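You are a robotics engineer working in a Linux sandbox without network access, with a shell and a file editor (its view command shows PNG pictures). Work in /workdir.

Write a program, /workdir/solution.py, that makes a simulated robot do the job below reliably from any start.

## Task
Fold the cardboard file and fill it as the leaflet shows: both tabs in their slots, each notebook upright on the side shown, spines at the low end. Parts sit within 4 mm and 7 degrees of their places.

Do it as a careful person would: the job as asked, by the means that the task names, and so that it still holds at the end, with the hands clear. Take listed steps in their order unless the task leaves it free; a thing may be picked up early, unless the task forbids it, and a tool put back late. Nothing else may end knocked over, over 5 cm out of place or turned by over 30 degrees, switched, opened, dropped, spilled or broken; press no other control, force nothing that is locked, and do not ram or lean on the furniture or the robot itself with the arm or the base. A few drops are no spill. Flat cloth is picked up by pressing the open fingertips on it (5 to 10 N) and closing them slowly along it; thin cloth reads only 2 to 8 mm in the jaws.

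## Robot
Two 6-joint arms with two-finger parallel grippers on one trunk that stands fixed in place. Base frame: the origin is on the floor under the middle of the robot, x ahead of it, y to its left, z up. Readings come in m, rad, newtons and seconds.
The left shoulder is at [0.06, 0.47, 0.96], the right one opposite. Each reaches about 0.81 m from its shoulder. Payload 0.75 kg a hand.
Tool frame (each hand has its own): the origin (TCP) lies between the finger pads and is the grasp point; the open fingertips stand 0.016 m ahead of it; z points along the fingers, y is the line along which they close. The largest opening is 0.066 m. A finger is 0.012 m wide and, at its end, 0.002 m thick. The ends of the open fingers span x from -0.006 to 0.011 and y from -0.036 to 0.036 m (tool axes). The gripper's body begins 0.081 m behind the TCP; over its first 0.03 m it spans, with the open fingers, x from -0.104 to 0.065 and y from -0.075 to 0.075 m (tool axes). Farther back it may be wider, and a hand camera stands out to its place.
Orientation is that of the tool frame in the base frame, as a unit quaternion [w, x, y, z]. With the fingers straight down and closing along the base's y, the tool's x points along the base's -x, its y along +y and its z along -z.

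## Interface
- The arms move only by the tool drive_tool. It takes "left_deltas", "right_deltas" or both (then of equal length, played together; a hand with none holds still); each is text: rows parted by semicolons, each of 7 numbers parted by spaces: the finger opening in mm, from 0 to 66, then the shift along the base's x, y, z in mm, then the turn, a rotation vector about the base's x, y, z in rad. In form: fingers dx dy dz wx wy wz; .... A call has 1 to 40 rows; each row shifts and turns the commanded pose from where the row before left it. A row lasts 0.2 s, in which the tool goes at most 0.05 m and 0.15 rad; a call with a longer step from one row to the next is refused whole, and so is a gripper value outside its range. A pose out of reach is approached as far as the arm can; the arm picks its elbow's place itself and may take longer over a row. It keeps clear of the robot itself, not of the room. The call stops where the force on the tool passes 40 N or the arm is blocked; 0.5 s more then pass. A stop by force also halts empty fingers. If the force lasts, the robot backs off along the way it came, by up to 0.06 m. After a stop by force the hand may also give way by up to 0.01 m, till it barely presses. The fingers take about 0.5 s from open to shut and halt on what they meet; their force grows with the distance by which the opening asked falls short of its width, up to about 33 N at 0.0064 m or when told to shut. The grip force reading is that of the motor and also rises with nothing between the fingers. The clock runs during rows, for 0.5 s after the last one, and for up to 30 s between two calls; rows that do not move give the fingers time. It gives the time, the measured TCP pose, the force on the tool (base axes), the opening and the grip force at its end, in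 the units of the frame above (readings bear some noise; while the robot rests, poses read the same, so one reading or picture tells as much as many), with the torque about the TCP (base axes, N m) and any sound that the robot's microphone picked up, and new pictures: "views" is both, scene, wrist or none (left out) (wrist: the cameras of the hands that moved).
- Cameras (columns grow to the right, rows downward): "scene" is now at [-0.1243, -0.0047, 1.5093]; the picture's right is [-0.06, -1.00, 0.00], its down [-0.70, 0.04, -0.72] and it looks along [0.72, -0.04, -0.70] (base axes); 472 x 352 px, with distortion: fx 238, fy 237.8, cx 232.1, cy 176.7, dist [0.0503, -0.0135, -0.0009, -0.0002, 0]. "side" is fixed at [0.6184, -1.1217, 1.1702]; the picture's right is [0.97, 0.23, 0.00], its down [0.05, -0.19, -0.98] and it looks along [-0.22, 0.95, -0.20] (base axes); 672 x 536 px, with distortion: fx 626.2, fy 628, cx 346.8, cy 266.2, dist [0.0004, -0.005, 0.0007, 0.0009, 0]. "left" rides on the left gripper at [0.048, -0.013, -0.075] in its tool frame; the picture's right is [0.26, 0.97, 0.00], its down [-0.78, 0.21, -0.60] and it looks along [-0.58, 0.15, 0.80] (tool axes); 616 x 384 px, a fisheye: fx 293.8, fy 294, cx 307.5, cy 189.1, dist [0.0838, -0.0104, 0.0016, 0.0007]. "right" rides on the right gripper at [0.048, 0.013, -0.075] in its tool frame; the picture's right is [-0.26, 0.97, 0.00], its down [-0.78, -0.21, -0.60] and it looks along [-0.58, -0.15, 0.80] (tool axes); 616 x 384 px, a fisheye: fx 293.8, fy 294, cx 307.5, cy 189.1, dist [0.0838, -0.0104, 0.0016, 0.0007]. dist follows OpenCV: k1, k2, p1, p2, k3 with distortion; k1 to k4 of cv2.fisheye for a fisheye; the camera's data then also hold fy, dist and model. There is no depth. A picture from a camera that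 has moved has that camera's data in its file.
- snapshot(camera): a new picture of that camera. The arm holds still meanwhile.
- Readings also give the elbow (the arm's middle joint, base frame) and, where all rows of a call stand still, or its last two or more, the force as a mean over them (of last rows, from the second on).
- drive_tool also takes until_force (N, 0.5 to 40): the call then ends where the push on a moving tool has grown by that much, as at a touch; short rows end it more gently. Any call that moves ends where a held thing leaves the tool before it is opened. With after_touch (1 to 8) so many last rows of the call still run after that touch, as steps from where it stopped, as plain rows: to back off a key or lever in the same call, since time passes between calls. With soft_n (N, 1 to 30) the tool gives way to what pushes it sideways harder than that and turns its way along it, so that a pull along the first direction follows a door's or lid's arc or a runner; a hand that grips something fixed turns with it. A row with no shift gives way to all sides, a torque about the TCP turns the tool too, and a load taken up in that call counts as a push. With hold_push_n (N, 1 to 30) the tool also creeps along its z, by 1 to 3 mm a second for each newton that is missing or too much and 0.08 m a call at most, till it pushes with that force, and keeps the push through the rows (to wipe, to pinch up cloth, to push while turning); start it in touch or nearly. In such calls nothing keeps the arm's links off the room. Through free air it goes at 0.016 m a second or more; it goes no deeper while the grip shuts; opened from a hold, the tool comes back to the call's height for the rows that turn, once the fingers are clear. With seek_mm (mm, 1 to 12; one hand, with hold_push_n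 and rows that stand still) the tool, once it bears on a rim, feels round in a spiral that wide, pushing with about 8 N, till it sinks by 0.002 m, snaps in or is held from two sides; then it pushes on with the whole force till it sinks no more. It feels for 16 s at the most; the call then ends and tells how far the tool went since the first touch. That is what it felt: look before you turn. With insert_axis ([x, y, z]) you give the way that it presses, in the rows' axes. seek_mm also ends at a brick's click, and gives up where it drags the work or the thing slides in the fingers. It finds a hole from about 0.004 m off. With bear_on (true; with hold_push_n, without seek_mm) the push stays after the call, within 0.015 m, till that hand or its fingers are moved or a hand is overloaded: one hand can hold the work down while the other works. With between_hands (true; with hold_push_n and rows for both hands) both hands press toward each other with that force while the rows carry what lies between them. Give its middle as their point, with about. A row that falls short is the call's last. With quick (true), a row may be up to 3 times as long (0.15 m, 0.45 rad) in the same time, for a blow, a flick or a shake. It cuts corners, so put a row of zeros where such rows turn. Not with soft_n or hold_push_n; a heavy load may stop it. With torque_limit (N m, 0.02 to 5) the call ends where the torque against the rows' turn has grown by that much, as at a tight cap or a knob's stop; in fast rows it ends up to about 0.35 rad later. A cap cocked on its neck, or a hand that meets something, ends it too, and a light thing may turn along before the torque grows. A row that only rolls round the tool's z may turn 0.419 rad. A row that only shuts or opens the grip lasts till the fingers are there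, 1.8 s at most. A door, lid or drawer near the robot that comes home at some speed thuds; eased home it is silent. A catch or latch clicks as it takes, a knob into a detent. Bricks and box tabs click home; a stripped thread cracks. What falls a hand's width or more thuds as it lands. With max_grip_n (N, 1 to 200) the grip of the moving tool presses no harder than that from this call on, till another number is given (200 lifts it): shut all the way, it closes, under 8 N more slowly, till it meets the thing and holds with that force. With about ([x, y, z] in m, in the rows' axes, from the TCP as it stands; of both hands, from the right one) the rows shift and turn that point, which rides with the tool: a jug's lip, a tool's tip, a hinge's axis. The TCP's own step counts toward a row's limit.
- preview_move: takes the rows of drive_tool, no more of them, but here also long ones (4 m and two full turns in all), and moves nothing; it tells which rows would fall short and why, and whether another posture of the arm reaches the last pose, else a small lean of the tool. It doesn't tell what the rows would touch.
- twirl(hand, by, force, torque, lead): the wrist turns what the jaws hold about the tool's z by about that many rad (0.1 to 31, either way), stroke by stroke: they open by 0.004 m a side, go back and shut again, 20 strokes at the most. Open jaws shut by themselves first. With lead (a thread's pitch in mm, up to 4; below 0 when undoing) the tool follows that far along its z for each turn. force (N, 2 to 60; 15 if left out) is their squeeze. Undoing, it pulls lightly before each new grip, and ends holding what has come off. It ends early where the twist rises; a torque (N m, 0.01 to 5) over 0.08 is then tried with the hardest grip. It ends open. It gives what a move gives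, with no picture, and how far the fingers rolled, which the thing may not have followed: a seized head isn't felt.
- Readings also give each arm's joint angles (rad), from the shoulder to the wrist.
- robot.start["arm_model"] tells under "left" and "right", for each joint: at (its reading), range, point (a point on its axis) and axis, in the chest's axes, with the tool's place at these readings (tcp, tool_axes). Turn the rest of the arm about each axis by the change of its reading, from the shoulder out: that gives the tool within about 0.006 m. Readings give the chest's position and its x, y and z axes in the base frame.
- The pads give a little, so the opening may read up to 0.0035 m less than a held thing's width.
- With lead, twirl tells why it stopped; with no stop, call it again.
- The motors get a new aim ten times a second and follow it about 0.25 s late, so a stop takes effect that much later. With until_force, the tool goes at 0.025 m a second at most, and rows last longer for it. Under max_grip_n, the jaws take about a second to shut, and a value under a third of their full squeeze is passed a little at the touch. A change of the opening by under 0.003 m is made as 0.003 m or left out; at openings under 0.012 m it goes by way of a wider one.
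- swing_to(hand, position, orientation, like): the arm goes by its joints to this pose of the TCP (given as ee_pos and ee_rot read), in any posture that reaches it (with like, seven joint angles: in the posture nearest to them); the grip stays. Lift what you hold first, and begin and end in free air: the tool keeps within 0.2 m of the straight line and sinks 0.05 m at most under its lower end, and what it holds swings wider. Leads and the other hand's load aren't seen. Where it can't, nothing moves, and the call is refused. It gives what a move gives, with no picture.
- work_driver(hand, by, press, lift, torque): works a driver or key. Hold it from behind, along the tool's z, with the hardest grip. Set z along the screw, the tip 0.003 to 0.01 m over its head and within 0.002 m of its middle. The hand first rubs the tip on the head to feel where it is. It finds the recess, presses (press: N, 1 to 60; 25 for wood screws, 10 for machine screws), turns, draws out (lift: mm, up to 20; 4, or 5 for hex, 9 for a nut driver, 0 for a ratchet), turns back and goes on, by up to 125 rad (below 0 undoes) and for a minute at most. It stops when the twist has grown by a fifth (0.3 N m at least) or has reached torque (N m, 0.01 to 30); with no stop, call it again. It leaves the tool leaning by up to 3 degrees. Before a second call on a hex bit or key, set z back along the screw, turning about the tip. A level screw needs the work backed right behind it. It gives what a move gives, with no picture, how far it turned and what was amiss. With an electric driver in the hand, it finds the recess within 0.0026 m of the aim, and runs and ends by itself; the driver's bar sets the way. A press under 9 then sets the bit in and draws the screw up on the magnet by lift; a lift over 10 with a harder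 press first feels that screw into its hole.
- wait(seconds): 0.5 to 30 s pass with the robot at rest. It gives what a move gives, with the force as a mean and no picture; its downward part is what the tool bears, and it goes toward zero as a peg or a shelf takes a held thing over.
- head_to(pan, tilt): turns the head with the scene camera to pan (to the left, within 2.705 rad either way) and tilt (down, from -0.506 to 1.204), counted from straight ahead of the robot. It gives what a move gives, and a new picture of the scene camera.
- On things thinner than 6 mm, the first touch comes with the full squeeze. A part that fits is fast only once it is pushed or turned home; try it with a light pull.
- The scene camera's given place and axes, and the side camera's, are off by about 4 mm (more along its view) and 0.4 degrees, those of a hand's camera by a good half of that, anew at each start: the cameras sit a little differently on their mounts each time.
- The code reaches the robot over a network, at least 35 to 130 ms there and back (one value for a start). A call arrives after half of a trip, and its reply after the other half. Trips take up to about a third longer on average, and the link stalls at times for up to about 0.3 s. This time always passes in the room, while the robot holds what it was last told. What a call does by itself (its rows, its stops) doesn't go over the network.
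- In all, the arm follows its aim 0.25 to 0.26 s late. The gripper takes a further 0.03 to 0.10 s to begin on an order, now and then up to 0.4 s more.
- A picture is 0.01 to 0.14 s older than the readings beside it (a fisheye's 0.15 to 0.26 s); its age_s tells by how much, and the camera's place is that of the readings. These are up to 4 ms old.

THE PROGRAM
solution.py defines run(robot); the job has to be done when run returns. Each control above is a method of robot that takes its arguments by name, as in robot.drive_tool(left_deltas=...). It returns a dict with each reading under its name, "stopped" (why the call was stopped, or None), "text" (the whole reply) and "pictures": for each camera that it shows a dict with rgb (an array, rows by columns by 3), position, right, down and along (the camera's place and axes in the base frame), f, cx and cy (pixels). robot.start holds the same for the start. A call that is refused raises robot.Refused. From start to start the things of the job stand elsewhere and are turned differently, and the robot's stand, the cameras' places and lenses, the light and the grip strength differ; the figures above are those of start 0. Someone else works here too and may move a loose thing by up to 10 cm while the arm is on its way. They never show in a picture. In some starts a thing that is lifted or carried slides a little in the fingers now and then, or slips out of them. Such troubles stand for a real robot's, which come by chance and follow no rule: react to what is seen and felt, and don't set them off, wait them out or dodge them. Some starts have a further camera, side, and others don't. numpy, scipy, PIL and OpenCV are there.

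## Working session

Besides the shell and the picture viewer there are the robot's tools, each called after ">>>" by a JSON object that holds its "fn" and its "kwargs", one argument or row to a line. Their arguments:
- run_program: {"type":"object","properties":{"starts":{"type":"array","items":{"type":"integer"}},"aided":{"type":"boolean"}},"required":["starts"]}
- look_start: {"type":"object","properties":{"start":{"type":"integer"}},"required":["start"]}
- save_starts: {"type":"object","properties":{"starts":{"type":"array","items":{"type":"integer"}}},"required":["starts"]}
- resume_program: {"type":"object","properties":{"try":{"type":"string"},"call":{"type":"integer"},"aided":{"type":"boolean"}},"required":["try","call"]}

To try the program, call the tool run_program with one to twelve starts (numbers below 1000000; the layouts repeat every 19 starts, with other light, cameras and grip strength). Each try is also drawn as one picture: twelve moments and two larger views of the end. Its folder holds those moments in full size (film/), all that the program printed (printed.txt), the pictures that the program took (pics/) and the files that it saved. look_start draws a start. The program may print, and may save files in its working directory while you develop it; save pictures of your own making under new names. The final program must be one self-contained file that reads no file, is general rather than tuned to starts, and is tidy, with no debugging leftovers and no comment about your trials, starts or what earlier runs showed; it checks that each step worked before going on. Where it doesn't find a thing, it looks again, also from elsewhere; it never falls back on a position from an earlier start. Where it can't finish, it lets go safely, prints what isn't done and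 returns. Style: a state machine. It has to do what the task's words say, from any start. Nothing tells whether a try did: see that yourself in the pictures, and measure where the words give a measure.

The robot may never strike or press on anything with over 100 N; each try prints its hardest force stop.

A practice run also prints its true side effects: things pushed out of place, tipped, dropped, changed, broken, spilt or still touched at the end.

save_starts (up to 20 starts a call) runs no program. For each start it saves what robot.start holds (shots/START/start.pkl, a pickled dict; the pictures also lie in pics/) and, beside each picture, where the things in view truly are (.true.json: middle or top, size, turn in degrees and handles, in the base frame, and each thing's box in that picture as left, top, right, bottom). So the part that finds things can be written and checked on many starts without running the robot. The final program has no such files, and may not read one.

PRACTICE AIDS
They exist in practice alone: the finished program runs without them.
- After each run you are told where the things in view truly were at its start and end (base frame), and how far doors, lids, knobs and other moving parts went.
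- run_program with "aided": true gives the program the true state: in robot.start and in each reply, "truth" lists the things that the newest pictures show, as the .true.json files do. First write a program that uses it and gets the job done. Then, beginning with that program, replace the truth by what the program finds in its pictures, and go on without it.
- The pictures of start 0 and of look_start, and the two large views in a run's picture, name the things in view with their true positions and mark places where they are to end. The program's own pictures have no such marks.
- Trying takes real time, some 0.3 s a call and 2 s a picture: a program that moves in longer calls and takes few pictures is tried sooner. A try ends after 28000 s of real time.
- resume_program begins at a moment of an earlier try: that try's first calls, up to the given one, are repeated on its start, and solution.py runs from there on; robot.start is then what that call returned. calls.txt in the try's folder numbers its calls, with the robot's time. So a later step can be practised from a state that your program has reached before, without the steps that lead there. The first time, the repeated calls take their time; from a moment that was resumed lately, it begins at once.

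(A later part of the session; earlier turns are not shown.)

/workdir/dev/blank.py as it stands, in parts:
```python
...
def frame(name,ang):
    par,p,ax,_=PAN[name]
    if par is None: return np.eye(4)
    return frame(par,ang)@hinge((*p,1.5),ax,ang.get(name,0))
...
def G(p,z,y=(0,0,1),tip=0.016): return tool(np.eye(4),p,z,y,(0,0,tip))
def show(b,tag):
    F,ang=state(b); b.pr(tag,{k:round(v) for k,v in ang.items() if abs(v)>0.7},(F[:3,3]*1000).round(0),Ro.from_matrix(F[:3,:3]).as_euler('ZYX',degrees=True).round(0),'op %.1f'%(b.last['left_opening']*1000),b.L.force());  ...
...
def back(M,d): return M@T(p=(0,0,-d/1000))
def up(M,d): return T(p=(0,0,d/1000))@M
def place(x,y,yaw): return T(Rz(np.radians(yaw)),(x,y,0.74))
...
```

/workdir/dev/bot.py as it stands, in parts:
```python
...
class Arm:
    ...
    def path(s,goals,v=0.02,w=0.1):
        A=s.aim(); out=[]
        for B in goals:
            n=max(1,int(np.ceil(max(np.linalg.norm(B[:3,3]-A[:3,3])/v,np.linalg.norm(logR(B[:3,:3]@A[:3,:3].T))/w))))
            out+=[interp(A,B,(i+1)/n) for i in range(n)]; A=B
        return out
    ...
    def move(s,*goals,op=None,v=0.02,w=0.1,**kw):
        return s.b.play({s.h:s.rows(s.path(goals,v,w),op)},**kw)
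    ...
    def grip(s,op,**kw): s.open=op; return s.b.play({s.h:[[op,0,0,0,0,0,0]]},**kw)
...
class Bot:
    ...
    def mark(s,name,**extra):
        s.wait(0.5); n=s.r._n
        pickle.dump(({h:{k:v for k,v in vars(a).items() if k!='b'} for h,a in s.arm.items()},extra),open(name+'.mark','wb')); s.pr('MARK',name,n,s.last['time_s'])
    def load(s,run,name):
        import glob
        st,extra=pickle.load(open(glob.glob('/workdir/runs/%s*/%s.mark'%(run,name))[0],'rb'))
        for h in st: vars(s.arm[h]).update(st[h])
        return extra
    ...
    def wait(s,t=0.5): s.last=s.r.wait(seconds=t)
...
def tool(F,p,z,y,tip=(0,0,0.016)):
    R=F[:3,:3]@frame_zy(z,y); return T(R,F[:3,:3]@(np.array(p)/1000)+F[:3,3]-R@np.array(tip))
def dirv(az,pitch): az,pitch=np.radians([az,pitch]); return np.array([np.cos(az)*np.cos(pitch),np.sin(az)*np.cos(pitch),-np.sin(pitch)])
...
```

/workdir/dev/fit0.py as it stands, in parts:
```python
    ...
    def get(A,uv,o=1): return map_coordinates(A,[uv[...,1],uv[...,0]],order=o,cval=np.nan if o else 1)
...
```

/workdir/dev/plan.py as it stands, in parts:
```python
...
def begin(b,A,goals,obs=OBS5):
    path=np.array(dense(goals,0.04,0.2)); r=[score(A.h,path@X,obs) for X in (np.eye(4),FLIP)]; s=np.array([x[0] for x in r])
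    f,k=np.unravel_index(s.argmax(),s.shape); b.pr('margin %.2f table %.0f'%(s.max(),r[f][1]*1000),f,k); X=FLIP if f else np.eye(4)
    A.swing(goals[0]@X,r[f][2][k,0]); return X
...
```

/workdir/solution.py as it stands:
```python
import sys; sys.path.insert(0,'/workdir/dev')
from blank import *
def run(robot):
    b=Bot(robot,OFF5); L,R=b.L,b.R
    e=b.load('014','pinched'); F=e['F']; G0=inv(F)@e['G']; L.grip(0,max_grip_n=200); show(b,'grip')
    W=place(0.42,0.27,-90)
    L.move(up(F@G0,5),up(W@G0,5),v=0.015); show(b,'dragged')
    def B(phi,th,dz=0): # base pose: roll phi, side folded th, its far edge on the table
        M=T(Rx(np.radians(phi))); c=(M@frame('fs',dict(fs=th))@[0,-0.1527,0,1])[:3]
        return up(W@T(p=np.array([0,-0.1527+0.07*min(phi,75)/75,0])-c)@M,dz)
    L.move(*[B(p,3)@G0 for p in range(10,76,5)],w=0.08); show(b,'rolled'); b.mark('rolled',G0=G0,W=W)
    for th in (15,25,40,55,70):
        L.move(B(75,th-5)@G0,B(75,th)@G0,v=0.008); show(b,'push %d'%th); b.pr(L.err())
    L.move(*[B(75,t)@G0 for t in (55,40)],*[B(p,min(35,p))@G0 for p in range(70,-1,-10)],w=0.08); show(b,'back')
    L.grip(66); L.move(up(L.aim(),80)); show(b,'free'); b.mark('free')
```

```bash
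cd /workdir; ls start0/pics shots/5 shots/5/pics; python3 -c "
import json;d=json.load(open('shots/5/pics/000_scene.true.json')) if __import__('os').path.exists('shots/5/pics/000_scene.true.json') else None
for t in (d if isinstance(d,list) else d.get('things',d)): print(t)
"; cat dev/fit0.py; cat dev/geo.py
```

```text
shots/5:
pics
start.pkl

shots/5/pics:
000_left.json
000_left.png
000_left.true.json
000_right.json
000_right.png
000_right.true.json
000_scene.json
000_scene.png
000_scene.true.json
000_side.json
000_side.png
000_side.true.json

start0/pics:
000_left.json
000_left.png
000_right.json
000_right.png
000_scene.json
000_scene.png
000_side.json
000_side.png
{'name': 'cardboard file', 'centre': [0.419, 0.108, 0.741], 'size': [0.194, 0.063, 0.003], 'yaw': -96.0, 'tilt': 0, 'foot_top_z': [0.74, 0.743], 'box': [136, 174, 185, 196]}
{'name': 'orange notebook', 'centre': [0.377, -0.295, 0.842], 'size': [0.15, 0.022, 0.185], 'yaw': -5.0, 'tilt': 0, 'foot_top_z': [0.75, 0.935], 'box': [249, 121, 270, 181]}
{'name': 'green notebook', 'centre': [0.371, -0.367, 0.855], 'size': [0.155, 0.024, 0.21], 'yaw': -5.0, 'tilt': 0, 'foot_top_z': [0.75, 0.96], 'box': [266, 112, 291, 177]}
{'name': 'cardboard file first side', 'centre': [0.337, 0.104, 0.741], 'moves': 'turns', 'axis': [0.1, 0.99, 0.0], 'pivot': [0.388, 0.111, 0.741], 'now': -0.0, 'shut_open': [90.0, 0.0], 'box': [136, 186, 188, 215]}
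{'name': 'cardboard file first side tall ear', 'centre': [0.319, 0.01, 0.741], 'handles': [[0.319, 0.004, 0.741]], 'moves': 'turns', 'axis': [-0.99, 0.1, 0.0], 'pivot': [0.317, 0.024, 0.741], 'now': 0.0, 'shut_open': [90.0, 0.0], 'box': [185, 185, 194, 212]}
{'name': 'cardboard file tall outer wall', 'centre': [0.403, -0.049, 0.741], 'moves': 'turns', 'axis': [-0.99, 0.1, 0.0], 'pivot': [0.409, 0.011, 0.741], 'now': 0.0, 'shut_open': [90.0, 0.0], 'box': [184, 169, 215, 186]}
{'name': 'notebook rack', 'centre': [0.374, -0.331, 0.775], 'size': [0.124, 0.164, 0.07], 'yaw': -95.0, 'tilt': 0, 'foot_top_z': [0.74, 0.81], 'box': [245, 150, 284, 184]}
{'name': 'cardboard file second side', 'centre': [0.499, 0.088, 0.741], 'moves': 'turns', 'axis': [-0.1, -0.99, 0.0], 'pivot': [0.451, 0.105, 0.741], 'now': -0.0, 'shut_open': [90.0, 0.0], 'box': [137, 153, 183, 182]}
{'name': 'cardboard file first side low ear', 'centre': [0.372, 0.22, 0.741], 'handles': [[0.374, 0.226, 0.741]], 'moves': 'turns', 'axis': [0.99, -0.1, 0.0], 'pivot': [0.368, 0.207, 0.741], 'now': 0.0, 'shut_open': [90.0, 0.0], 'box': [129, 196, 136, 208]}
{'name': 'cardboard file second side tall ear', 'centre': [0.498, -0.008, 0.741], 'handles': [[0.496, -0.014, 0.741]], 'moves': 'turns', 'axis': [-0.99, 0.1, 0.0], 'pivot': [0.502, 0.005, 0.741], 'now': 0.0, 'shut_open': [90.0, 0.0], 'box': [181, 153, 190, 174]}
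{'name': 'cardboard file tall wall top', 'centre': [0.397, -0.113, 0.741], 'moves': 'turns', 'axis': [-0.99, 0.1, 0.0], 'pivot': [0.397, -0.109, 0.741], 'now': -0.0, 'shut_open': [90.0, 0.0]}
{'name': 'cardboard file low outer wall', 'centre': [0.432, 0.234, 0.741], 'moves': 'turns', 'axis': [0.99, -0.1, 0.0], 'pivot': [0.429, 0.205, 0.741], 'now': 0.0, 'shut_open': [90.0, 0.0], 'box': [120, 182, 136, 198]}
{'name': 'cardboard file tall inner wall', 'centre': [0.391, -0.175, 0.741], 'handles': [[0.385, -0.228, 0.741]], 'moves': 'turns', 'axis': [-0.99, 0.1, 0.0], 'pivot': [0.397, -0.116, 0.741], 'now': -0.0, 'shut_open': [90.0, 0.0], 'box': [213, 165, 243, 180]}
{'name': 'cardboard file second side low ear', 'centre': [0.488, 0.209, 0.741], 'handles': [[0.487, 0.215, 0.741]], 'moves': 'turns', 'axis': [0.99, -0.1, 0.0], 'pivot': [0.49, 0.195, 0.741], 'now': 0.0, 'shut_open': [90.0, 0.0], 'box': [130, 171, 137, 182]}
{'name': 'cardboard file low wall top', 'centre': [0.435, 0.266, 0.741], 'moves': 'turns', 'axis': [0.99, -0.1, 0.0], 'pivot': [0.435, 0.262, 0.741], 'now': -0.0, 'shut_open': [90.0, 0.0], 'box': [119, 185, 121, 198]}
{'name': 'cardboard file low inner wall', 'centre': [0.438, 0.297, 0.741], 'handles': [[0.44, 0.318, 0.741]], 'moves': 'turns', 'axis': [0.99, -0.1, 0.0], 'pivot': [0.435, 0.269, 0.741], 'now': -0.0, 'shut_open': [90.0, 0.0], 'box': [103, 185, 120, 200]}
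import sys; sys.path.insert(0,'/workdir/dev')
from bot import *
from geo import project
import cv2
from scipy.ndimage import map_coordinates, gaussian_filter
from scipy.optimize import least_squares
HALF=np.array([(-218.8,13),(-218.8,26),(-162,26),(-155.4,28.5),(-155.4,33),(-121,33),(-120.5,72),(-94,85),(60,151),(94,151),(120.5,138),(121,33),(218.1,33),(218.1,28.5),(225,26),(343.6,26),(343.6,13)])
def samples(half,step=4):
    P=[];N=[];I=[]
    for s in (1,-1):
        for i,(a,b) in enumerate(zip(half[:-1],half[1:])):
            L=np.linalg.norm(b-a)
            if L<9: continue
            n=np.array([-(b-a)[1],(b-a)[0]])/L
            for t in np.arange(3,L-2.9,step): P.append((a+(b-a)*t/L)*[1,s]); N.append(n*[1,s]); I.append(i)
    P=np.array(P)/1000; N=np.array(N)
    return np.c_[P,np.full(len(P),0.0015)],np.c_[N,np.zeros(len(N))],np.array(I)
def camT(p): return T(np.array([p['right'],p['down'],p['along']]).T,p['position'])
def proj(p,C,P):
    q=dict(p); q['position']=C[:3,3]; q['right'],q['down'],q['along']=C[:3,:3].T; return project(q,P)
def se(x): return T(rv(x[3:]),x[:3])
def feat(rgb):
    L=np.log(rgb.astype(np.float32)+8); return L.mean(2)+1.5*(L[...,0]-L[...,2]), rgb.max(2).astype(np.float32)
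def fit(p,C,half=HALF):
    F,V=feat(p['rgb']); F=gaussian_filter(F,0.7); P,N,I=samples(half)
    dark=cv2.dilate((gaussian_filter(V,1)<85).astype(np.uint8),np.ones((7,7)))
    F2=gaussian_filter(F,1.5)
    def get(A,uv,o=1): return map_coordinates(A,[uv[...,1],uv[...,0]],order=o,cval=np.nan if o else 1)
    best=[]
    for a in np.radians(np.arange(-6,7,1.5)):
      for dx in np.arange(-.04,.041,.005):
        dy=np.arange(-.04,.041,.005); sh=np.c_[dy*0+dx,dy,dy*0][:,None]
        Pa=P[::3]@Rz(a).T+sh; Na=N[::3]@Rz(a).T
        ui,uo=proj(p,C,Pa-.005*Na),proj(p,C,Pa+.005*Na)
        d=np.clip(np.nan_to_num(get(F2,ui)-get(F2,uo)),-.3,.3)*(get(dark,ui,0)==0)*(get(dark,uo,0)==0)
        k=d.sum(1).argmax(); best.append((d.sum(1)[k],a,dx,dy[k]))
    _,a,dx,dy=max(best); C=inv(T(Rz(a),[dx,dy,0]))@C
    for rng in (12,8,5,3,3):
        uv=proj(p,C,P); n=proj(p,C,P+N*1e-4)-uv; t=proj(p,C,P+np.cross([0,0,1],N)*1e-4)-uv
        nn=np.c_[-t[:,1],t[:,0]]; nn*=np.sign((nn*n).sum(1))[:,None]/np.linalg.norm(nn,axis=1)[:,None]
        s=np.arange(-rng,rng+.01,.25); U=uv[:,None]+s[None,:,None]*nn[:,None]
        g=get(F,U-nn[:,None]*.75)-get(F,U+nn[:,None]*.75); g[get(dark,U,0)>0]=np.nan
        ok=~np.isnan(g).any(1); g=np.nan_to_num(g); k=g.argmax(1); ok&=(g.max(1)>0.06)&(k>0)&(k<len(s)-1)
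        m=U[np.arange(len(P)),k]
        r=least_squares(lambda x:((proj(p,C@se(x),P[ok])-m[ok])*nn[ok]).sum(1),np.zeros(6),loss='cauchy',f_scale=max(.5,rng/6),x_scale=[.001]*3+[.003]*3)
        C=C@se(r.x)
    return C,ok,r.fun,m,nn
def file_true(th):
    loc={'':(0,0),' first side':(11.5,-81.6),' second side':(11.5,81.6),' tall inner wall':(284.3,0),' low inner wall':(-190.5,0),' tall outer wall':(157.8,0),' low outer wall':(-126.6,0),' tall wall top':(221.8,0),' low wall top':(-159,0),
     ' first side tall ear':(107.3,-89.9),' second side tall ear':(107.3,89.9),' first side low ear':(-107.3,-58.5),' second side low ear':(-107.3,58.5)}
    A=np.array([complex(*v)/1000 for k,v in loc.items() if 'cardboard file'+k in th]); B=np.array([complex(*th['cardboard file'+k]['centre'][:2]) for k in loc if 'cardboard file'+k in th])
    r=np.sum((B-B.mean())*np.conj(A-A.mean())); r/=abs(r); t=B.mean()-r*A.mean()
    return T(Rz(np.angle(r)),[t.real,t.imag,0.7413])
if __name__=='__main__':
    log,shots,st=pickle.load(open(sys.argv[1]+'/log.pkl','rb'))
    F=file_true({t['name']:t for t in st['truth']}); out=[]; res=[]; print(shots[1][1].keys(), shots[1][1]['text'])
    for cam,r in shots:
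        if cam not in SH: continue
        p=r['pictures'][cam]; M=camT(p)@inv(camT(st['pictures'][cam]))@pose(st,cam); r[cam+'_ee_pos']=M[:3,3]; r[cam+'_ee_rot']=R2q(M[:3,:3]); r[cam+'_joint angles']=q7([q for q in ik(cam,M) if q[4]>0][0]); C0=inv(F)@camT(p); C,ok,e,m,nn=fit(p,C0)
        Mt=F@C@inv(camT(p))@pose(r,cam); D=diff(Mt,pose(r,cam)); R=pose(r,cam)[:3,:3]
        print(cam,ok.sum(),np.median(abs(e)).round(2),D,R.T@D[:3],R.T@D[3:],q6(r[cam+'_joint angles']))
        out.append((cam,r,C,ok,m,nn))
    pickle.dump((F,out),open(sys.argv[1]+'/fits.pkl','wb'))
import pickle,json,glob
import numpy as np, cv2
from collections import defaultdict
from PIL import Image
def truth(s):
    th={}
    for f in glob.glob(f'/workdir/shots/{s}/pics/*.true.json'):
        for t in json.load(open(f))['things']: th[t['name']]=t
    return th
def project(pic,P):
    P=np.asarray(P,float); sh=P.shape[:-1]; P=P.reshape(-1,3)
    R=np.array([pic['right'],pic['down'],pic['along']]); Q=(P-np.array(pic['position']))@R.T
    d=pic['dist']
    if pic['model']=='fisheye':
        r=np.hypot(Q[:,0],Q[:,1]); th=np.arctan2(r,Q[:,2]); t2=th*th
        td=th*(1+t2*(d[0]+t2*(d[1]+t2*(d[2]+t2*d[3])))); s=td/np.maximum(r,1e-9)
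        x,y=Q[:,0]*s,Q[:,1]*s
    else:
        a,b=Q[:,0]/Q[:,2],Q[:,1]/Q[:,2]; r2=a*a+b*b; k=1+r2*(d[0]+r2*(d[1]+r2*d[4]))
        x=a*k+2*d[2]*a*b+d[3]*(r2+2*a*a); y=b*k+d[2]*(r2+2*b*b)+2*d[3]*a*b
    return np.stack([pic['f']*x+pic['cx'],pic['fy']*y+pic['cy']],-1).reshape(*sh,2)
if __name__=='__main__':
    acc=defaultdict(list)
    for s in range(19):
        th=truth(s); f=th['cardboard file']
        y=np.radians(f['yaw']); 
        if 'cardboard file tall inner wall' in th and 'cardboard file low inner wall' in th:
            a=np.array(th['cardboard file tall inner wall']['handles'][0])-np.array(th['cardboard file low inner wall']['handles'][0]); y=np.arctan2(a[1],a[0])
        R=np.array([[np.cos(y),np.sin(y),0],[-np.sin(y),np.cos(y),0],[0,0,1]])
        for n,t in th.items():
            if n.startswith('cardboard file '):
                for k in ['centre','pivot']: acc[n,k].append(R@(np.array(t[k])-f['centre']))
                acc[n,'axis'].append(R@np.array(t['axis'])/1000)
                if 'handles' in t: acc[n,'h'].append(R@(np.array(t['handles'][0])-f['centre']))
    for k in sorted(acc): print(k,np.round(np.mean(acc[k],0)*1000,1),np.round(np.std(acc[k],0)*1000,1))
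```

View /workdir/start0/pics/000_scene.png

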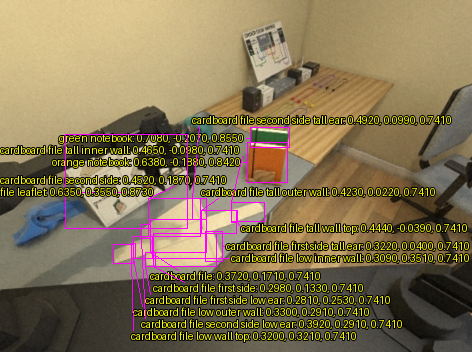

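```bash
cd /workdir; cat runs/009*/out.txt | tail -12; echo; cat runs/010*/out.txt | tail -30; tail -8 runs/010*/calls.txt | cut -c1-200; ls runs/009*/*.mark runs/010*/*.mark; ls runs/010*; tail -22 runs/016*/out.txt
```

```text
12 [-199.42   -0.22   22.12] [-0.3  2.9 -3.9] 0.052
 {'liw': 2, 'lwt': 3, 'low': 8} ([0.418, 0.107, 0.741], -96.0, 0)
20 [-195.98   -0.11   35.31] [-2.1  3.2 -4.1] 0.052
 {'liw': 4, 'lwt': 6, 'low': 14} ([0.418, 0.106, 0.741], -96.0, 0)
30 [-187.96   -0.23   52.21] [ 0.4  1.4 -3.7] 0.052
 {'liw': 7, 'lwt': 9, 'low': 22} ([0.418, 0.106, 0.741], -96.0, 0)
  TEXT ['stopped in row 7 (left hand): the held thing left the tool; the commanded pose is now the measured one']
45 [-168.25    1.27   76.16] [-1.9  1.4 -0.1] 0.0241
 {'liw': -1, 'lwt': -1, 'low': 6} ([0.418, 0.106, 0.741], -96.0, 0)
released {'liw': -1, 'lwt': -1, 'low': 6} ([0.418, 0.107, 0.741], -96.0, 0)
5s {'liw': -1, 'lwt': -1, 'low': 6} ([0.418, 0.107, 0.741], -96.0, 0)
away {'liw': -1, 'lwt': -1, 'low': 6} ([0.418, 0.107, 0.741], -96.0, 0)

touch left cmd -0.5 meas [-239.53    1.71    2.92] contact cmd 3.100700104104023 [-10.4   2.6  11.6]
under {'liw': -1, 'lwt': -1, 'low': 7} ([0.418, 0.096, 0.742], -95.0, 0)
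a {'liw': 19, 'lwt': 13, 'low': 20} ([0.417, 0.074, 0.741], -95.0, 0)
push {'liw': 24, 'lwt': 17, 'low': 31} ([0.417, 0.074, 0.741], -95.0, 0)
   back {'liw': 16, 'lwt': 10, 'low': 21} ([0.417, 0.074, 0.741], -95.0, 0)
push {'lwt': 10, 'liw': 13, 'low': 49} ([0.418, 0.074, 0.741], -95.0, 0)
   back {'liw': 12, 'lwt': 7, 'low': 25} ([0.418, 0.074, 0.741], -95.0, 0)
push {'lwt': 8, 'low': 62, 'liw': 10} ([0.418, 0.074, 0.741], -95.0, 0)
   back {'liw': 11, 'lwt': 6, 'low': 28} ([0.418, 0.074, 0.741], -95.0, 0)
push {'lwt': 6, 'low': 74, 'liw': 10} ([0.418, 0.074, 0.742], -95.0, 0)
   back {'liw': 10, 'lwt': 6, 'low': 33} ([0.418, 0.074, 0.741], -95.0, 0)
push {'low': 92, 'lwt': 6, 'liw': 10} ([0.418, 0.074, 0.741], -95.0, 0)
   back {'liw': 10, 'lwt': 6, 'low': 43} ([0.417, 0.074, 0.741], -95.0, 0)
20s {'liw': 10, 'lwt': 6, 'low': 42} ([0.417, 0.074, 0.741], -95.0, 0)
touch left cmd -0.5 meas [-135.15  -59.58    3.27] contact cmd 3.2353317200863145 [-10.9   7.2  16.8]
-128 [-129.21  -59.49    3.4 ] [-0.2  1.3 -3.6]
-124 [-125.01  -59.59    4.02] [-3.8  2.3 -1.1]
-121 [-121.77  -58.77    4.29] [-3.9  1.7  0.8]
-118 [-118.65  -59.34    4.33] [-2.9  2.3  2.4]
edge {'lwt': 6, 'low': 42, 'liw': 10} ([0.417, 0.074, 0.741], -95.0, 0)
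3 [-118.72  -60.75    4.03] [ 3.2  0.2 -3.4]
lift {'lwt': 6, 'low': 42, 'liw': 10} ([0.417, 0.074, 0.741], -95.0, 0)
6 [-117.35  -62.52    7.24] [ 4.7 -1.5 -6.1]
lift {'lwt': 6, 'low': 42, 'liw': 10} ([0.417, 0.074, 0.741], -95.0, 0)
10 [-117.08  -63.47   11.33] [ 5.1 -0.9 -6.2]
lift {'lwt': 6, 'low': 42, 'liw': 10} ([0.417, 0.074, 0.741], -95.0, 0)
15 [-116.72  -63.38   15.87] [ 4.7 -1.2 -5. ]
lift {'lwt': 6, 'liw': 10, 'low': 42} ([0.417, 0.074, 0.741], -95.0, 0)
22 [-115.62  -63.05   22.93] [ 4.8 -1.1 -4.7]
lift {'lwt': 6, 'liw': 10, 'low': 42} ([0.417, 0.074, 0.741], -95.0, 0)
99 124.6 s snapshot
100 125.6 s drive_tool
101 125.6 s snapshot
102 126.6 s drive_tool
103 126.7 s snapshot
104 127.9 s drive_tool
105 127.9 s snapshot
106 128.0 s snapshot
runs/009_start5/held.mark
calls.txt
film
film.png
out.txt
pics
printed.txt
solution.py
begin {'lwt': 6, 'liw': 10, 'low': 42} [417.  74. 740.] [-95.   0.   0.] op 0.0 [ 4.1 -1.2 -3.8]
opts [(0.27, 1), (0.25, 0)]
around {'lwt': 6, 'liw': 10, 'low': 43} [420.  74. 740.] [-96.   0.  -0.] op 44.5 [-6.   2.   2.8]
grip {'lwt': 3, 'liw': 7, 'low': 45} [421.  74. 740.] [-96.   0.  -0.] op 2.0 [-6.9  3.7  8.9]
moved {'lwt': 2, 'liw': 6, 'low': 59} [373. 240. 740.] [-91.   0.  -0.] op 2.0 [ 5.  -1.2 -0.2]
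MARK wall 13 143.4
roll 20 {'lwt': 2, 'liw': 6, 'low': 60, 'fs': 17, 'tow': -1} [372. 243. 752.] [-89.  -0.  18.] op 2.0 [ 6.2  1.2 -0.7]
roll 45 {'lwt': 2, 'liw': 6, 'low': 60, 'fs': 41, 'tow': -1} [360. 242. 764.] [-90.  -0.  42.] op 2.0 [ 4.4 -1.3  6.2]
back {'lwt': 2, 'liw': 6, 'low': 59, 'fs': 17} [373. 241. 740.] [-91.  -0.  -0.] op 2.0 [-6.3  0.6  7.9]
roll -20 {'lwt': 2, 'liw': 6, 'low': 59, 'fs': 17, 'ss': 19} [375. 240. 750.] [-91.  -0. -19.] op 2.0 [-7.2  0.2  7.7]
roll -45 {'lwt': 2, 'liw': 6, 'low': 58, 'fs': 17, 'ss': 44} [381. 240. 763.] [-91.  -0. -44.] op 2.0 [-7.6  3.1 11.2]
back {'lwt': 2, 'liw': 6, 'low': 59, 'ssle': 1, 'fs': 17, 'ss': 18} [376. 240. 740.] [-90.  -0.   0.] op 1.7 [6.4 1.  2.2]
free {'lwt': 3, 'liw': 7, 'low': 42, 'ssle': 1, 'fs': 17, 'ss': 18} [376. 240. 740.] [-90.   0.   0.] op 44.9 [-0.8 -1.1 -5.1]
MARK free 30 162.4ls: cannot access 'runs/010*/*.mark': No such file or directory
```

```bash
cd /workdir; cat runs/009*/solution.py; cat runs/010*/solution.py | head -30; python3 dev/show.py 010 side 2 1.2 120 200 520 480 -2:
```

```text
import sys; sys.path.insert(0,'/workdir/dev')
from bot import *
def run(robot):
    b=Bot(robot,OFF5); L,R=b.L,b.R
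    F=T(Rz(np.radians(-96)),[0.419,0.108,0.740])
    R.swing(T(DOWN,[0.33,-0.25,1.08]))
    P=lambda z:tool(F,(-200,0,z),dirv(0,85),(0,1,0))
    L.swing(P(60))
    R.grip(0)
    R.move(T(R.aim()[:3,:3],[0.33,-0.1,1.05]))
    H=lambda z:tool(F,(40,0,z),dirv(165,60),(0,-1,0))
    R.move(H(60)); R.move(H(15)); R.move(H(4),v=0.005); R.press((0,0,-15))
    b.angles('held'); F=trueF(b); b.mark('held',F=F)
    z=touch(b,L,P,12,F); L.move(P(z-0.5)); b.snap('left')
    L.grip(0,max_grip_n=15); b.pr('grip',b.last['left_opening'],b.last['left_grasp_force']); b.angles('pinched'); b.snap('left')
    arc=lambda a: tool(F,pt(hinge((-97.4,0,1.5),(0,1,0),a),(-200,0,z)),dirv(0,85+a*0.2),(0,1,0))
    for a in (2,4,6,9,12,20,30,45):
        L.move(arc(a-1),arc(a),v=0.005); b.pr(a,local(F,L.pose()),L.force(),b.last['left_opening']); b.angles()
        if a in (4,9): b.snap('left')
    b.snap('left')
    L.grip(66); b.angles('released'); b.snap('left'); b.wait(5); b.angles('5s')
    L.move(T(p=[0,0,0.08])@L.aim()); b.angles('away')
import sys; sys.path.insert(0,'/workdir/dev')
from bot import *
def run(robot):
    b=Bot(robot,OFF5); L,R=b.L,b.R
    F=b.load('009','held')['F']; b.angles(); F=trueF(b)
    up=np.array([0,0,1.])
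    P=lambda x,y,z,az=0,p=48:tool(F,(x,y,z),dirv(az,p),up)
    L.swing(P(-240,-30,70)); L.grip(0)
    # friction lift of the first side at its low ear
    z=touch(b,L,lambda z:P(-240,0,z),12,F)
    L.move(P(-240,0,z+1),P(-205,0,z+1),v=0.005); b.angles('under')
    L.move(P(-195,0,30),P(-150,0,45),v=0.005); b.angles('a')
    for x,zz in [(-120,45),(-100,45),(-85,42),(-70,36),(-60,25)]:
        L.move(P(x,0,zz),v=0.005); b.angles('push'); 
        L.move(P(-150,0,30),v=0.01); b.angles('   back')
    b.wait(20); b.angles('20s'); b.snap('left')
    L.move(P(-170,-60,40))
    z=touch(b,L,lambda z:P(-135,-60,z),12,F)
    for x in (-128,-124,-121,-118):
        L.move(P(x,-60,z+1),v=0.003); b.pr(x,local(F,L.pose()),L.force())
    b.angles('edge'); b.snap('left')
    for zz in (3,6,10,15,22):
        L.move(P(-118+zz*0.15,-60,z+zz),v=0.003); b.pr(zz,local(F,L.pose()),L.force()); b.angles('lift')
    b.snap('left')
```

View /workdir/dev/a.png

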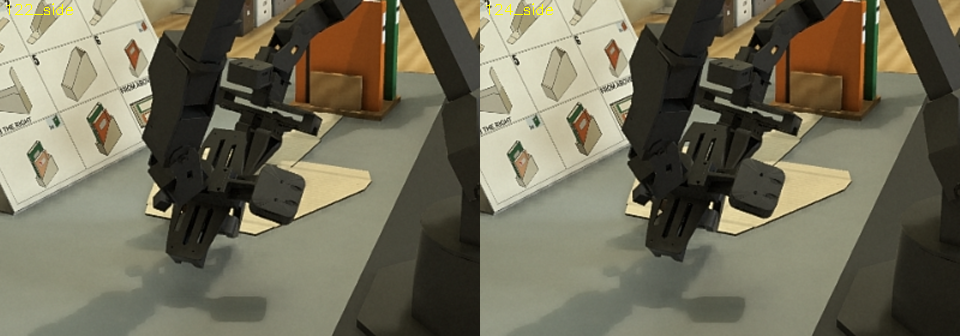

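```bash
cd /workdir; cat runs/016*/solution.py; cat runs/017*/solution.py; cat runs/017*/out.txt
```

```text
import sys; sys.path.insert(0,'/workdir/dev')
from blank import *
def run(robot):
    b=Bot(robot,OFF5); L,R=b.L,b.R
    b.load('009','held'); R.press((0,0,0)); R.move(up(R.aim(),200)); R.swing(T(DOWN,(0.3,-0.55,1.1)))
    F,a=show(b,'begin'); W=T(Rz(np.radians(-90)),(0.37,0.24,0.74))
    g=G((-133,0,1.5),(1,0,0)); P=lambda F,h:F@frame('low',dict(low=h))@g
    roll=lambda s,x:W@hinge((0,-31.5*s,0),(s,0,0),x)
    X=start(b,L,[up(back(P(F,48),90),30),P(F,48),P(W,60),P(roll(1,45),60),P(W,60),P(roll(-1,45),60)]); g=g@X
    L.move(back(P(F,48),90),P(F,48),op=45); show(b,'around'); L.grip(0,max_grip_n=200); show(b,'grip')
    L.move(P(W,60)); show(b,'moved'); b.mark('wall',g=g,W=W)
    for s in (1,-1):
        for x in (20,45):
            L.move(*[P(roll(s,y),60) for y in (x-10,x)],w=0.06); show(b,'roll %d'%(s*x))
        L.move(P(roll(s,20),60),P(W,60),w=0.08); show(b,'back')
    L.move(P(W,48)); L.grip(45); L.move(back(P(W,48),90)); show(b,'free'); b.mark('free')
import sys; sys.path.insert(0,'/workdir/dev')
from blank import *
def run(robot):
    b=Bot(robot,OFF5); L,R=b.L,b.R
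    b.load('016','free'); L.move(up(L.aim(),80)); F,a=show(b,'begin')
    F,a=ear(b,'ssle',F,a,F,(101,60),35,W2=place(0.45,0.27,-90)); L.move(up(L.aim(),80)); b.mark('ear1')
    F,a=ear(b,'fsle',F,a,F,(101,60),35); L.move(up(L.aim(),80)); b.mark('ear2')
begin {'liw': 7, 'lwt': 3, 'low': 42, 'ssle': 1, 'fs': 17, 'ss': 18} [376. 240. 740.] [-90.   0.   0.] op 44.9 [-0.1 -0.7 -4.5]
opts [(0.27, 1)]
under {'liw': 7, 'lwt': 3, 'low': 42, 'ssle': 1, 'fs': 17, 'ss': 18} [374. 237. 740.] [-89.   0.   0.] op 25.8 [ 7.8  2.5 -1.5]
grip {'liw': 7, 'lwt': 3, 'low': 46, 'ssle': 26, 'fs': 16, 'ss': 14} [371. 235. 740.] [-88.  -0.  -0.] op 5.8 [ 3.7 -0.2  0.2]
fold 70 {'liw': 7, 'lwt': 3, 'low': 78, 'ssle': 56, 'fs': 16, 'ss': 9} [372. 235. 740.] [-87.  -0.  -0.] op 6.1 [ 2.  -0.3 -2.8]
fold 100 {'liw': 7, 'lwt': 3, 'low': 106, 'ssle': 83, 'fs': 16, 'ss': 8} [376. 234. 740.] [-86.  -0.   0.] op 6.1 [-7.5  2.6  1.6]
fold 120 {'liw': 7, 'lwt': 3, 'low': 124, 'ssle': 105, 'fs': 16, 'ss': 8} [378. 234. 740.] [-85.  -0.  -0.] op 5.8 [-8.3  4.5  3.5]
fold 135 {'liw': 7, 'lwt': 3, 'low': 136, 'ssle': 120, 'fs': 16, 'ss': 8} [380. 234. 740.] [-84.  -0.  -0.] op 5.8 [-8.6  4.6  3.4]
free {'liw': 7, 'lwt': 4, 'low': 80, 'ssle': 59, 'fs': 14, 'ss': 8} [440. 273. 740.] [-92.  -0.  -0.] op 23.8 [-1.3 -0.5 -3.8]
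MARK ear1 25 188.2
opts []
```

```bash
cd /workdir; grep wait runs/017*/calls.txt; cat > solution.py <<'EOF'
import sys; sys.path.insert(0,'/workdir/dev')
from plan import *
def run(robot):
    b=Bot(robot,OFF5); L,R=b.L,b.R
    b.load('017','ear1'); F,a=show(b,'begin')
    g=G((-205,0,1.5),(1,0,0)); P=lambda F,h1,h2:F@frame('liw',dict(low=h1,lwt=h2,liw=h2))@g
    W=place(0.39,0.27,-90)
    goals=[back(P(F,80,5.5),50),P(F,80,5.5),P(W,80,5.5),P(W,86,20),P(W,92,34)]
    X=begin(b,L,goals); g=g@X
    L.move(back(P(F,80,5.5),50),P(F,80,5.5),op=30); L.grip(0); show(b,'grip')
    L.move(P(W,80,5.5),P(W,86,20),P(W,92,34)); F,a=show(b,'curled'); b.mark('curled',g=g,W=W)
    # the finger on the outer face goes on pushing
    sg=np.sign(g[2,1])
    def push(h1,h2,pitch,op,r=-207):
        q=pt(frame('liw',dict(low=h1,lwt=h2,liw=h2)),(r,0,0)); z=dirv(180,pitch); n=np.array([-np.sin(np.radians(pitch)),0,np.cos(np.radians(pitch))])
        return tool(W,q-n*op/2,z,-n*sg)
    L.move(push(92,34,22,10),op=10); L.move(push(92,34,45,30),op=30); L.move(push(92,36,75,40),op=40); show(b,'rolled')
    for h1,h2 in ((95,45),(98,55),(100,62)):
        L.move(push(h1,h2,80,40),v=0.006); show(b,'push %d'%h2)
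    b.wait(2); L.move(push(92,40,80,40),v=0.006); L.move(up(L.aim(),80)); show(b,'free'); b.mark('free')
EOF
```

```text
10 15.7 s wait
44 42.2 s wait
80 111.4 s wait
116 143.4 s wait
133 162.4 s wait
151 179.8 s wait
157 188.2 s wait
```

>>> {"fn": "resume_program", "kwargs": {
  "try": "017_start5",
  "call": 157
}}

```text
start 5: the program crashed; ended at 188 s after 1 calls; force stops 0; side effects: none; picture: runs/019_start5/film.png
truly, at the start (base frame, m): cardboard file middle [0.419, 0.108, 0.741], turned -96.0 degrees; orange notebook middle [0.377, -0.295, 0.842], turned -5.0 degrees; green notebook middle [0.371, -0.367, 0.855], turned -5.0 degrees; cardboard file first side middle [0.337, 0.104, 0.741], turned to -0.0 degrees (shut 90.0, open 0.0); cardboard file first side tall ear middle [0.319, 0.01, 0.741], turned to 0.0 degrees (shut 90.0, open 0.0); cardboard file tall outer wall middle [0.403, -0.049, 0.741], turned to 0.0 degrees (shut 90.0, open 0.0); notebook rack middle [0.374, -0.331, 0.775], turned -95.0 degrees; cardboard file second side middle [0.499, 0.088, 0.741], turned to -0.0 degrees (shut 90.0, open 0.0); cardboard file first side low ear middle [0.372, 0.22, 0.741], turned to 0.0 degrees (shut 90.0, open 0.0); cardboard file second side tall ear middle [0.498, -0.008, 0.741], turned to 0.0 degrees (shut 90.0, open 0.0); cardboard file tall wall top middle [0.397, -0.113, 0.741], turned to -0.0 degrees (shut 90.0, open 0.0); cardboard file low outer wall middle [0.432, 0.234, 0.741], turned to 0.0 degrees (shut 90.0, open 0.0); cardboard file tall inner wall middle [0.391, -0.175, 0.741], turned to -0.0 degrees (shut 90.0, open 0.0); cardboard file second side low ear middle [0.488, 0.209, 0.741], turned to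 0.0 degrees (shut 90.0, open 0.0); cardboard file low wall top middle [0.435, 0.266, 0.741], turned to -0.0 degrees (shut 90.0, open 0.0); cardboard file low inner wall middle [0.438, 0.297, 0.741], turned to -0.0 degrees (shut 90.0, open 0.0)
truly, at the end (base frame, m): cardboard file middle [0.44, 0.273, 0.741], turned -92.0 degrees; orange notebook middle [0.377, -0.297, 0.842], turned -5.0 degrees; green notebook middle [0.37, -0.369, 0.855], turned -5.0 degrees; cardboard file low inner wall middle [0.444, 0.38, 0.834], turned to 7.3 degrees (shut 90.0, open 0.0); cardboard file low wall top middle [0.444, 0.381, 0.802], turned to 3.8 degrees (shut 90.0, open 0.0); cardboard file second side low ear middle [0.501, 0.371, 0.757], turned to 59.2 degrees (shut 90.0, open 0.0); cardboard file low outer wall middle [0.444, 0.375, 0.77], turned to 80.1 degrees (shut 90.0, open 0.0); cardboard file second side middle [0.52, 0.258, 0.748], turned to 7.9 degrees (shut 90.0, open 0.0); cardboard file first side low ear middle [0.387, 0.382, 0.748], turned to 0.6 degrees (shut 90.0, open 0.0); cardboard file first side middle [0.359, 0.265, 0.754], turned to 14.2 degrees (shut 90.0, open 0.0); cardboard file second side tall ear middle [0.525, 0.162, 0.75], turned to 0.3 degrees (shut 90.0, open 0.0); blue cloth middle [0.8, 0.4, 0.761], its own corners [[0.834, 0.499, 0.741], [0.773, 0.404, 0.741], [0.747, 0.272, 0.741], [0.898, 0.445, 0.744]], 24% lying open; cardboard file first side tall ear middle [0.347, 0.169, 0.756], turned to 0.0 degrees (shut 90.0, open 0.0); cardboard file tall outer wall middle [0.433, 0.115, 0.742], turned to 0.0 degrees (shut 90.0, open 0.0); cardboard file tall wall top middle [0.431, 0.051, 0.741], turned to -0.0 degrees (shut 90.0, open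 0.0); file leaflet middle [0.715, 0.017, 0.873], turned -100.0 degrees
truly, parts that move: cardboard file first side turns from 90 (shut) to 0 (open) degrees: -0 at the start, -0 to 16.9 on the way, 14.2 at the end; cardboard file first side tall ear turns from 90 (shut) to 0 (open) degrees: 0 at the start, 0 to 0 on the way, 0 at the end; cardboard file tall outer wall turns from 90 (shut) to 0 (open) degrees: 0 at the start, 0 to 1.2 on the way, 0 at the end; cardboard file second side turns from 90 (shut) to 0 (open) degrees: -0 at the start, -0 to 18.4 on the way, 7.9 at the end; cardboard file first side low ear turns from 90 (shut) to 0 (open) degrees: 0 at the start, 0 to 0.6 on the way, 0.6 at the end; cardboard file second side tall ear turns from 90 (shut) to 0 (open) degrees: 0 at the start, 0 to 0.3 on the way, 0.3 at the end; cardboard file tall wall top turns from 90 (shut) to 0 (open) degrees: -0 at the start, -0.1 to -0 on the way, -0 at the end; cardboard file low outer wall turns from 90 (shut) to 0 (open) degrees: 0 at the start, 0 to 135.6 on the way, 80.1 at the end
/workdir/dev/blank.py:31: RuntimeWarning: Mean of empty slice.
  A=np.array(A)/1000; B=np.array(B); a0,b0=A.mean(0),B.mean(0)
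  ret = ret.dtype.type(ret / rcount)
Traceback (most recent call last):
  File "solution.py", line 5, in run
    b.load('017','ear1'); F,a=show(b,'begin')
                              ~~~~^^^^^^^^^^^
  File "/workdir/dev/blank.py", line 38, in show
    F,ang=state(b); b.pr(tag,{k:round(v) for k,v in ang.items() if abs(v)>0.7},(F[:3,3]*1000).round(0),Ro.from_matrix(F[:3,:3]).as_euler('ZYX',degrees=True).round(0),'op %.1f'%(b.last['left_opening']*1000),b.L.force()); return F,ang
          ~~~~~^^^
  File "/workdir/dev/blank.py", line 32, in state
    R=Ro.align_vectors(np.vstack([B-b0,0.1*np.array(V)]),np.vstack([A-a0,0.1*np.array(U)]))[0].as_matrix()
      ~~~~~~~~~~~~~~~~^^^^^^^^^^^^^^^^^^^^^^^^^^^^^^^^^^^^^^^^^^^^^^^^^^^^^^^^^^^^^^^^^^^^^
  File "scipy/spatial/transform/_rotation.pyx", line 3510, in scipy.spatial.transform._rotation.Rotation.align_vectors
ValueError: Expected input `a` to have shape (3,) or (N, 3), got (2, 0)
```

```bash
cd /workdir; dev/o; python3 dev/show.py . side 4 0.8 120 200 520 480
```

```text
/workdir/runs/019_start5
  File "/workdir/dev/blank.py", line 32, in state
    R=Ro.align_vectors(np.vstack([B-b0,0.1*np.array(V)]),np.vstack([A-a0,0.1*np.array(U)]))[0].as_matrix()
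      ~~~~~~~~~~~~~~~~^^^^^^^^^^^^^^^^^^^^^^^^^^^^^^^^^^^^^^^^^^^^^^^^^^^^^^^^^^^^^^^^^^^^^
  File "scipy/spatial/transform/_rotation.pyx", line 3510, in scipy.spatial.transform._rotation.Rotation.align_vectors
ValueError: Expected input `a` to have shape (3,) or (N, 3), got (2, 0)
```

View /workdir/dev/a.png

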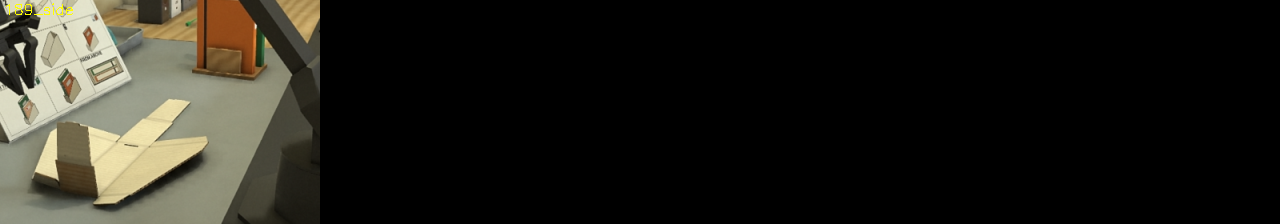

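>>> {"fn": "resume_program", "kwargs": {
  "try": "017_start5",
  "call": 157,
  "aided": true
}}

```text
start 5: the program ran to its end; ended at 213 s after 23 calls; force stops 0; side effects: none; picture: runs/020_start5/film.png
truly, at the start (base frame, m): cardboard file middle [0.419, 0.108, 0.741], turned -96.0 degrees; orange notebook middle [0.377, -0.295, 0.842], turned -5.0 degrees; green notebook middle [0.371, -0.367, 0.855], turned -5.0 degrees; cardboard file first side middle [0.337, 0.104, 0.741], turned to -0.0 degrees (shut 90.0, open 0.0); cardboard file first side tall ear middle [0.319, 0.01, 0.741], turned to 0.0 degrees (shut 90.0, open 0.0); cardboard file tall outer wall middle [0.403, -0.049, 0.741], turned to 0.0 degrees (shut 90.0, open 0.0); notebook rack middle [0.374, -0.331, 0.775], turned -95.0 degrees; cardboard file second side middle [0.499, 0.088, 0.741], turned to -0.0 degrees (shut 90.0, open 0.0); cardboard file first side low ear middle [0.372, 0.22, 0.741], turned to 0.0 degrees (shut 90.0, open 0.0); cardboard file second side tall ear middle [0.498, -0.008, 0.741], turned to 0.0 degrees (shut 90.0, open 0.0); cardboard file tall wall top middle [0.397, -0.113, 0.741], turned to -0.0 degrees (shut 90.0, open 0.0); cardboard file low outer wall middle [0.432, 0.234, 0.741], turned to 0.0 degrees (shut 90.0, open 0.0); cardboard file tall inner wall middle [0.391, -0.175, 0.741], turned to -0.0 degrees (shut 90.0, open 0.0); cardboard file second side low ear middle [0.488, 0.209, 0.741], turned to 0.0 degrees (shut 90.0, open 0.0); cardboard file low wall top middle [0.435, 0.266, 0.741], turned to -0.0 degrees (shut 90.0, open 0.0); cardboard file low inner wall middle [0.438, 0.297, 0.741], turned to -0.0 degrees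 (shut 90.0, open 0.0)
truly, at the end (base frame, m): cardboard file middle [0.39, 0.3, 0.741], turned -90.0 degrees; orange notebook middle [0.377, -0.297, 0.842], turned -5.0 degrees; green notebook middle [0.37, -0.369, 0.855], turned -5.0 degrees; cardboard file low inner wall middle [0.39, 0.375, 0.828], turned to 11.6 degrees (shut 90.0, open 0.0); cardboard file low wall top middle [0.39, 0.394, 0.803], turned to 23.2 degrees (shut 90.0, open 0.0); cardboard file low outer wall middle [0.39, 0.396, 0.771], turned to 92.4 degrees (shut 90.0, open 0.0); cardboard file first side middle [0.31, 0.288, 0.754], turned to 14.2 degrees (shut 90.0, open 0.0); cardboard file second side middle [0.471, 0.289, 0.753], turned to 13.1 degrees (shut 90.0, open 0.0); cardboard file second side low ear middle [0.445, 0.402, 0.758], turned to 55.8 degrees (shut 90.0, open 0.0); cardboard file first side low ear middle [0.332, 0.407, 0.748], turned to 0.6 degrees (shut 90.0, open 0.0); cardboard file first side tall ear middle [0.303, 0.192, 0.756], turned to 0.0 degrees (shut 90.0, open 0.0); cardboard file second side tall ear middle [0.479, 0.193, 0.755], turned to 0.3 degrees (shut 90.0, open 0.0); cardboard file tall outer wall middle [0.391, 0.142, 0.741], turned to -0.0 degrees (shut 90.0, open 0.0); cardboard file tall wall top middle [0.391, 0.078, 0.742], turned to 0.0 degrees (shut 90.0, open 0.0); cardboard file tall inner wall middle [0.391, 0.016, 0.742], turned to 0.0 degrees (shut 90.0, open 0.0); notebook rack middle [0.374, -0.333, 0.775], turned -95.0 degrees
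truly, parts that move: cardboard file first side turns from 90 (shut) to 0 (open) degrees: -0 at the start, -0 to 14.2 on the way, 14.2 at the end; cardboard file first side tall ear turns from 90 (shut) to 0 (open) degrees: 0 at the start, 0 to 0 on the way, 0 at the end; cardboard file tall outer wall turns from 90 (shut) to 0 (open) degrees: 0 at the start, 0 to 2.8 on the way, -0 at the end; cardboard file second side turns from 90 (shut) to 0 (open) degrees: -0 at the start, -0 to 13.1 on the way, 13.1 at the end; cardboard file first side low ear turns from 90 (shut) to 0 (open) degrees: 0 at the start, 0 to 0.6 on the way, 0.6 at the end; cardboard file second side tall ear turns from 90 (shut) to 0 (open) degrees: 0 at the start, 0 to 0.3 on the way, 0.3 at the end; cardboard file tall wall top turns from 90 (shut) to 0 (open) degrees: -0 at the start, -0 to -0 on the way, 0 at the end; cardboard file low outer wall turns from 90 (shut) to 0 (open) degrees: 0 at the start, 0 to 136.3 on the way, 92.4 at the end
```

```bash
cd /workdir; dev/o; python3 dev/show.py . side 4 0.8 120 200 520 480
```

```text
/workdir/runs/020_start5
begin {'liw': 7, 'lwt': 4, 'ssle': 59, 'low': 80, 'ss': 8, 'fs': 14} [440. 273. 740.] [-92.  -0.  -0.] op 23.8 [-1.1 -0.4 -3.8]
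margin 0.34 table 40 1 0
grip {'liw': 8, 'lwt': 5, 'ssle': 57, 'low': 78, 'ss': 8, 'fs': 14} [440. 273. 740.] [-92.  -0.  -0.] op 1.7 [ 2.5 -0.2  6.7]
curled {'liw': 22, 'lwt': 14, 'ssle': 60, 'low': 121, 'ss': 13, 'fs': 14, 'tow': 3} [390. 301. 745.] [-90.   3.  -0.] op 1.7 [-4.7  6.1  2.7]
MARK curled 9 197.5
rolled {'liw': 13, 'lwt': 8, 'ssle': 60, 'low': 127, 'ss': 13, 'fs': 14} [391. 294. 740.] [-90.  -0.   0.] op 39.8 [ 6.2 -4.3 -1.6]
push 45 {'liw': 16, 'lwt': 12, 'ssle': 60, 'low': 134, 'ss': 13, 'fs': 14} [391. 294. 740.] [-90.  -0.   0.] op 39.8 [ 2.1 -2.1  2.4]
push 55 {'liw': 27, 'lwt': 25, 'ssle': 60, 'low': 136, 'ss': 13, 'fs': 14} [391. 295. 740.] [-90.   0.   0.] op 39.4 [ 2.2 -1.6  4.9]
push 62 {'liw': 27, 'lwt': 45, 'ssle': 60, 'low': 136, 'ss': 13, 'fs': 14} [391. 298. 740.] [-90.  -0.   0.] op 39.8 [ 1.8 -1.4  3.7]
free {'liw': 12, 'lwt': 23, 'ssle': 56, 'low': 92, 'ss': 13, 'fs': 14} [390. 300. 740.] [-90.  -0.   0.] op 39.8 [-0.8  1.2 -4.1]
MARK free 24 213.2
```

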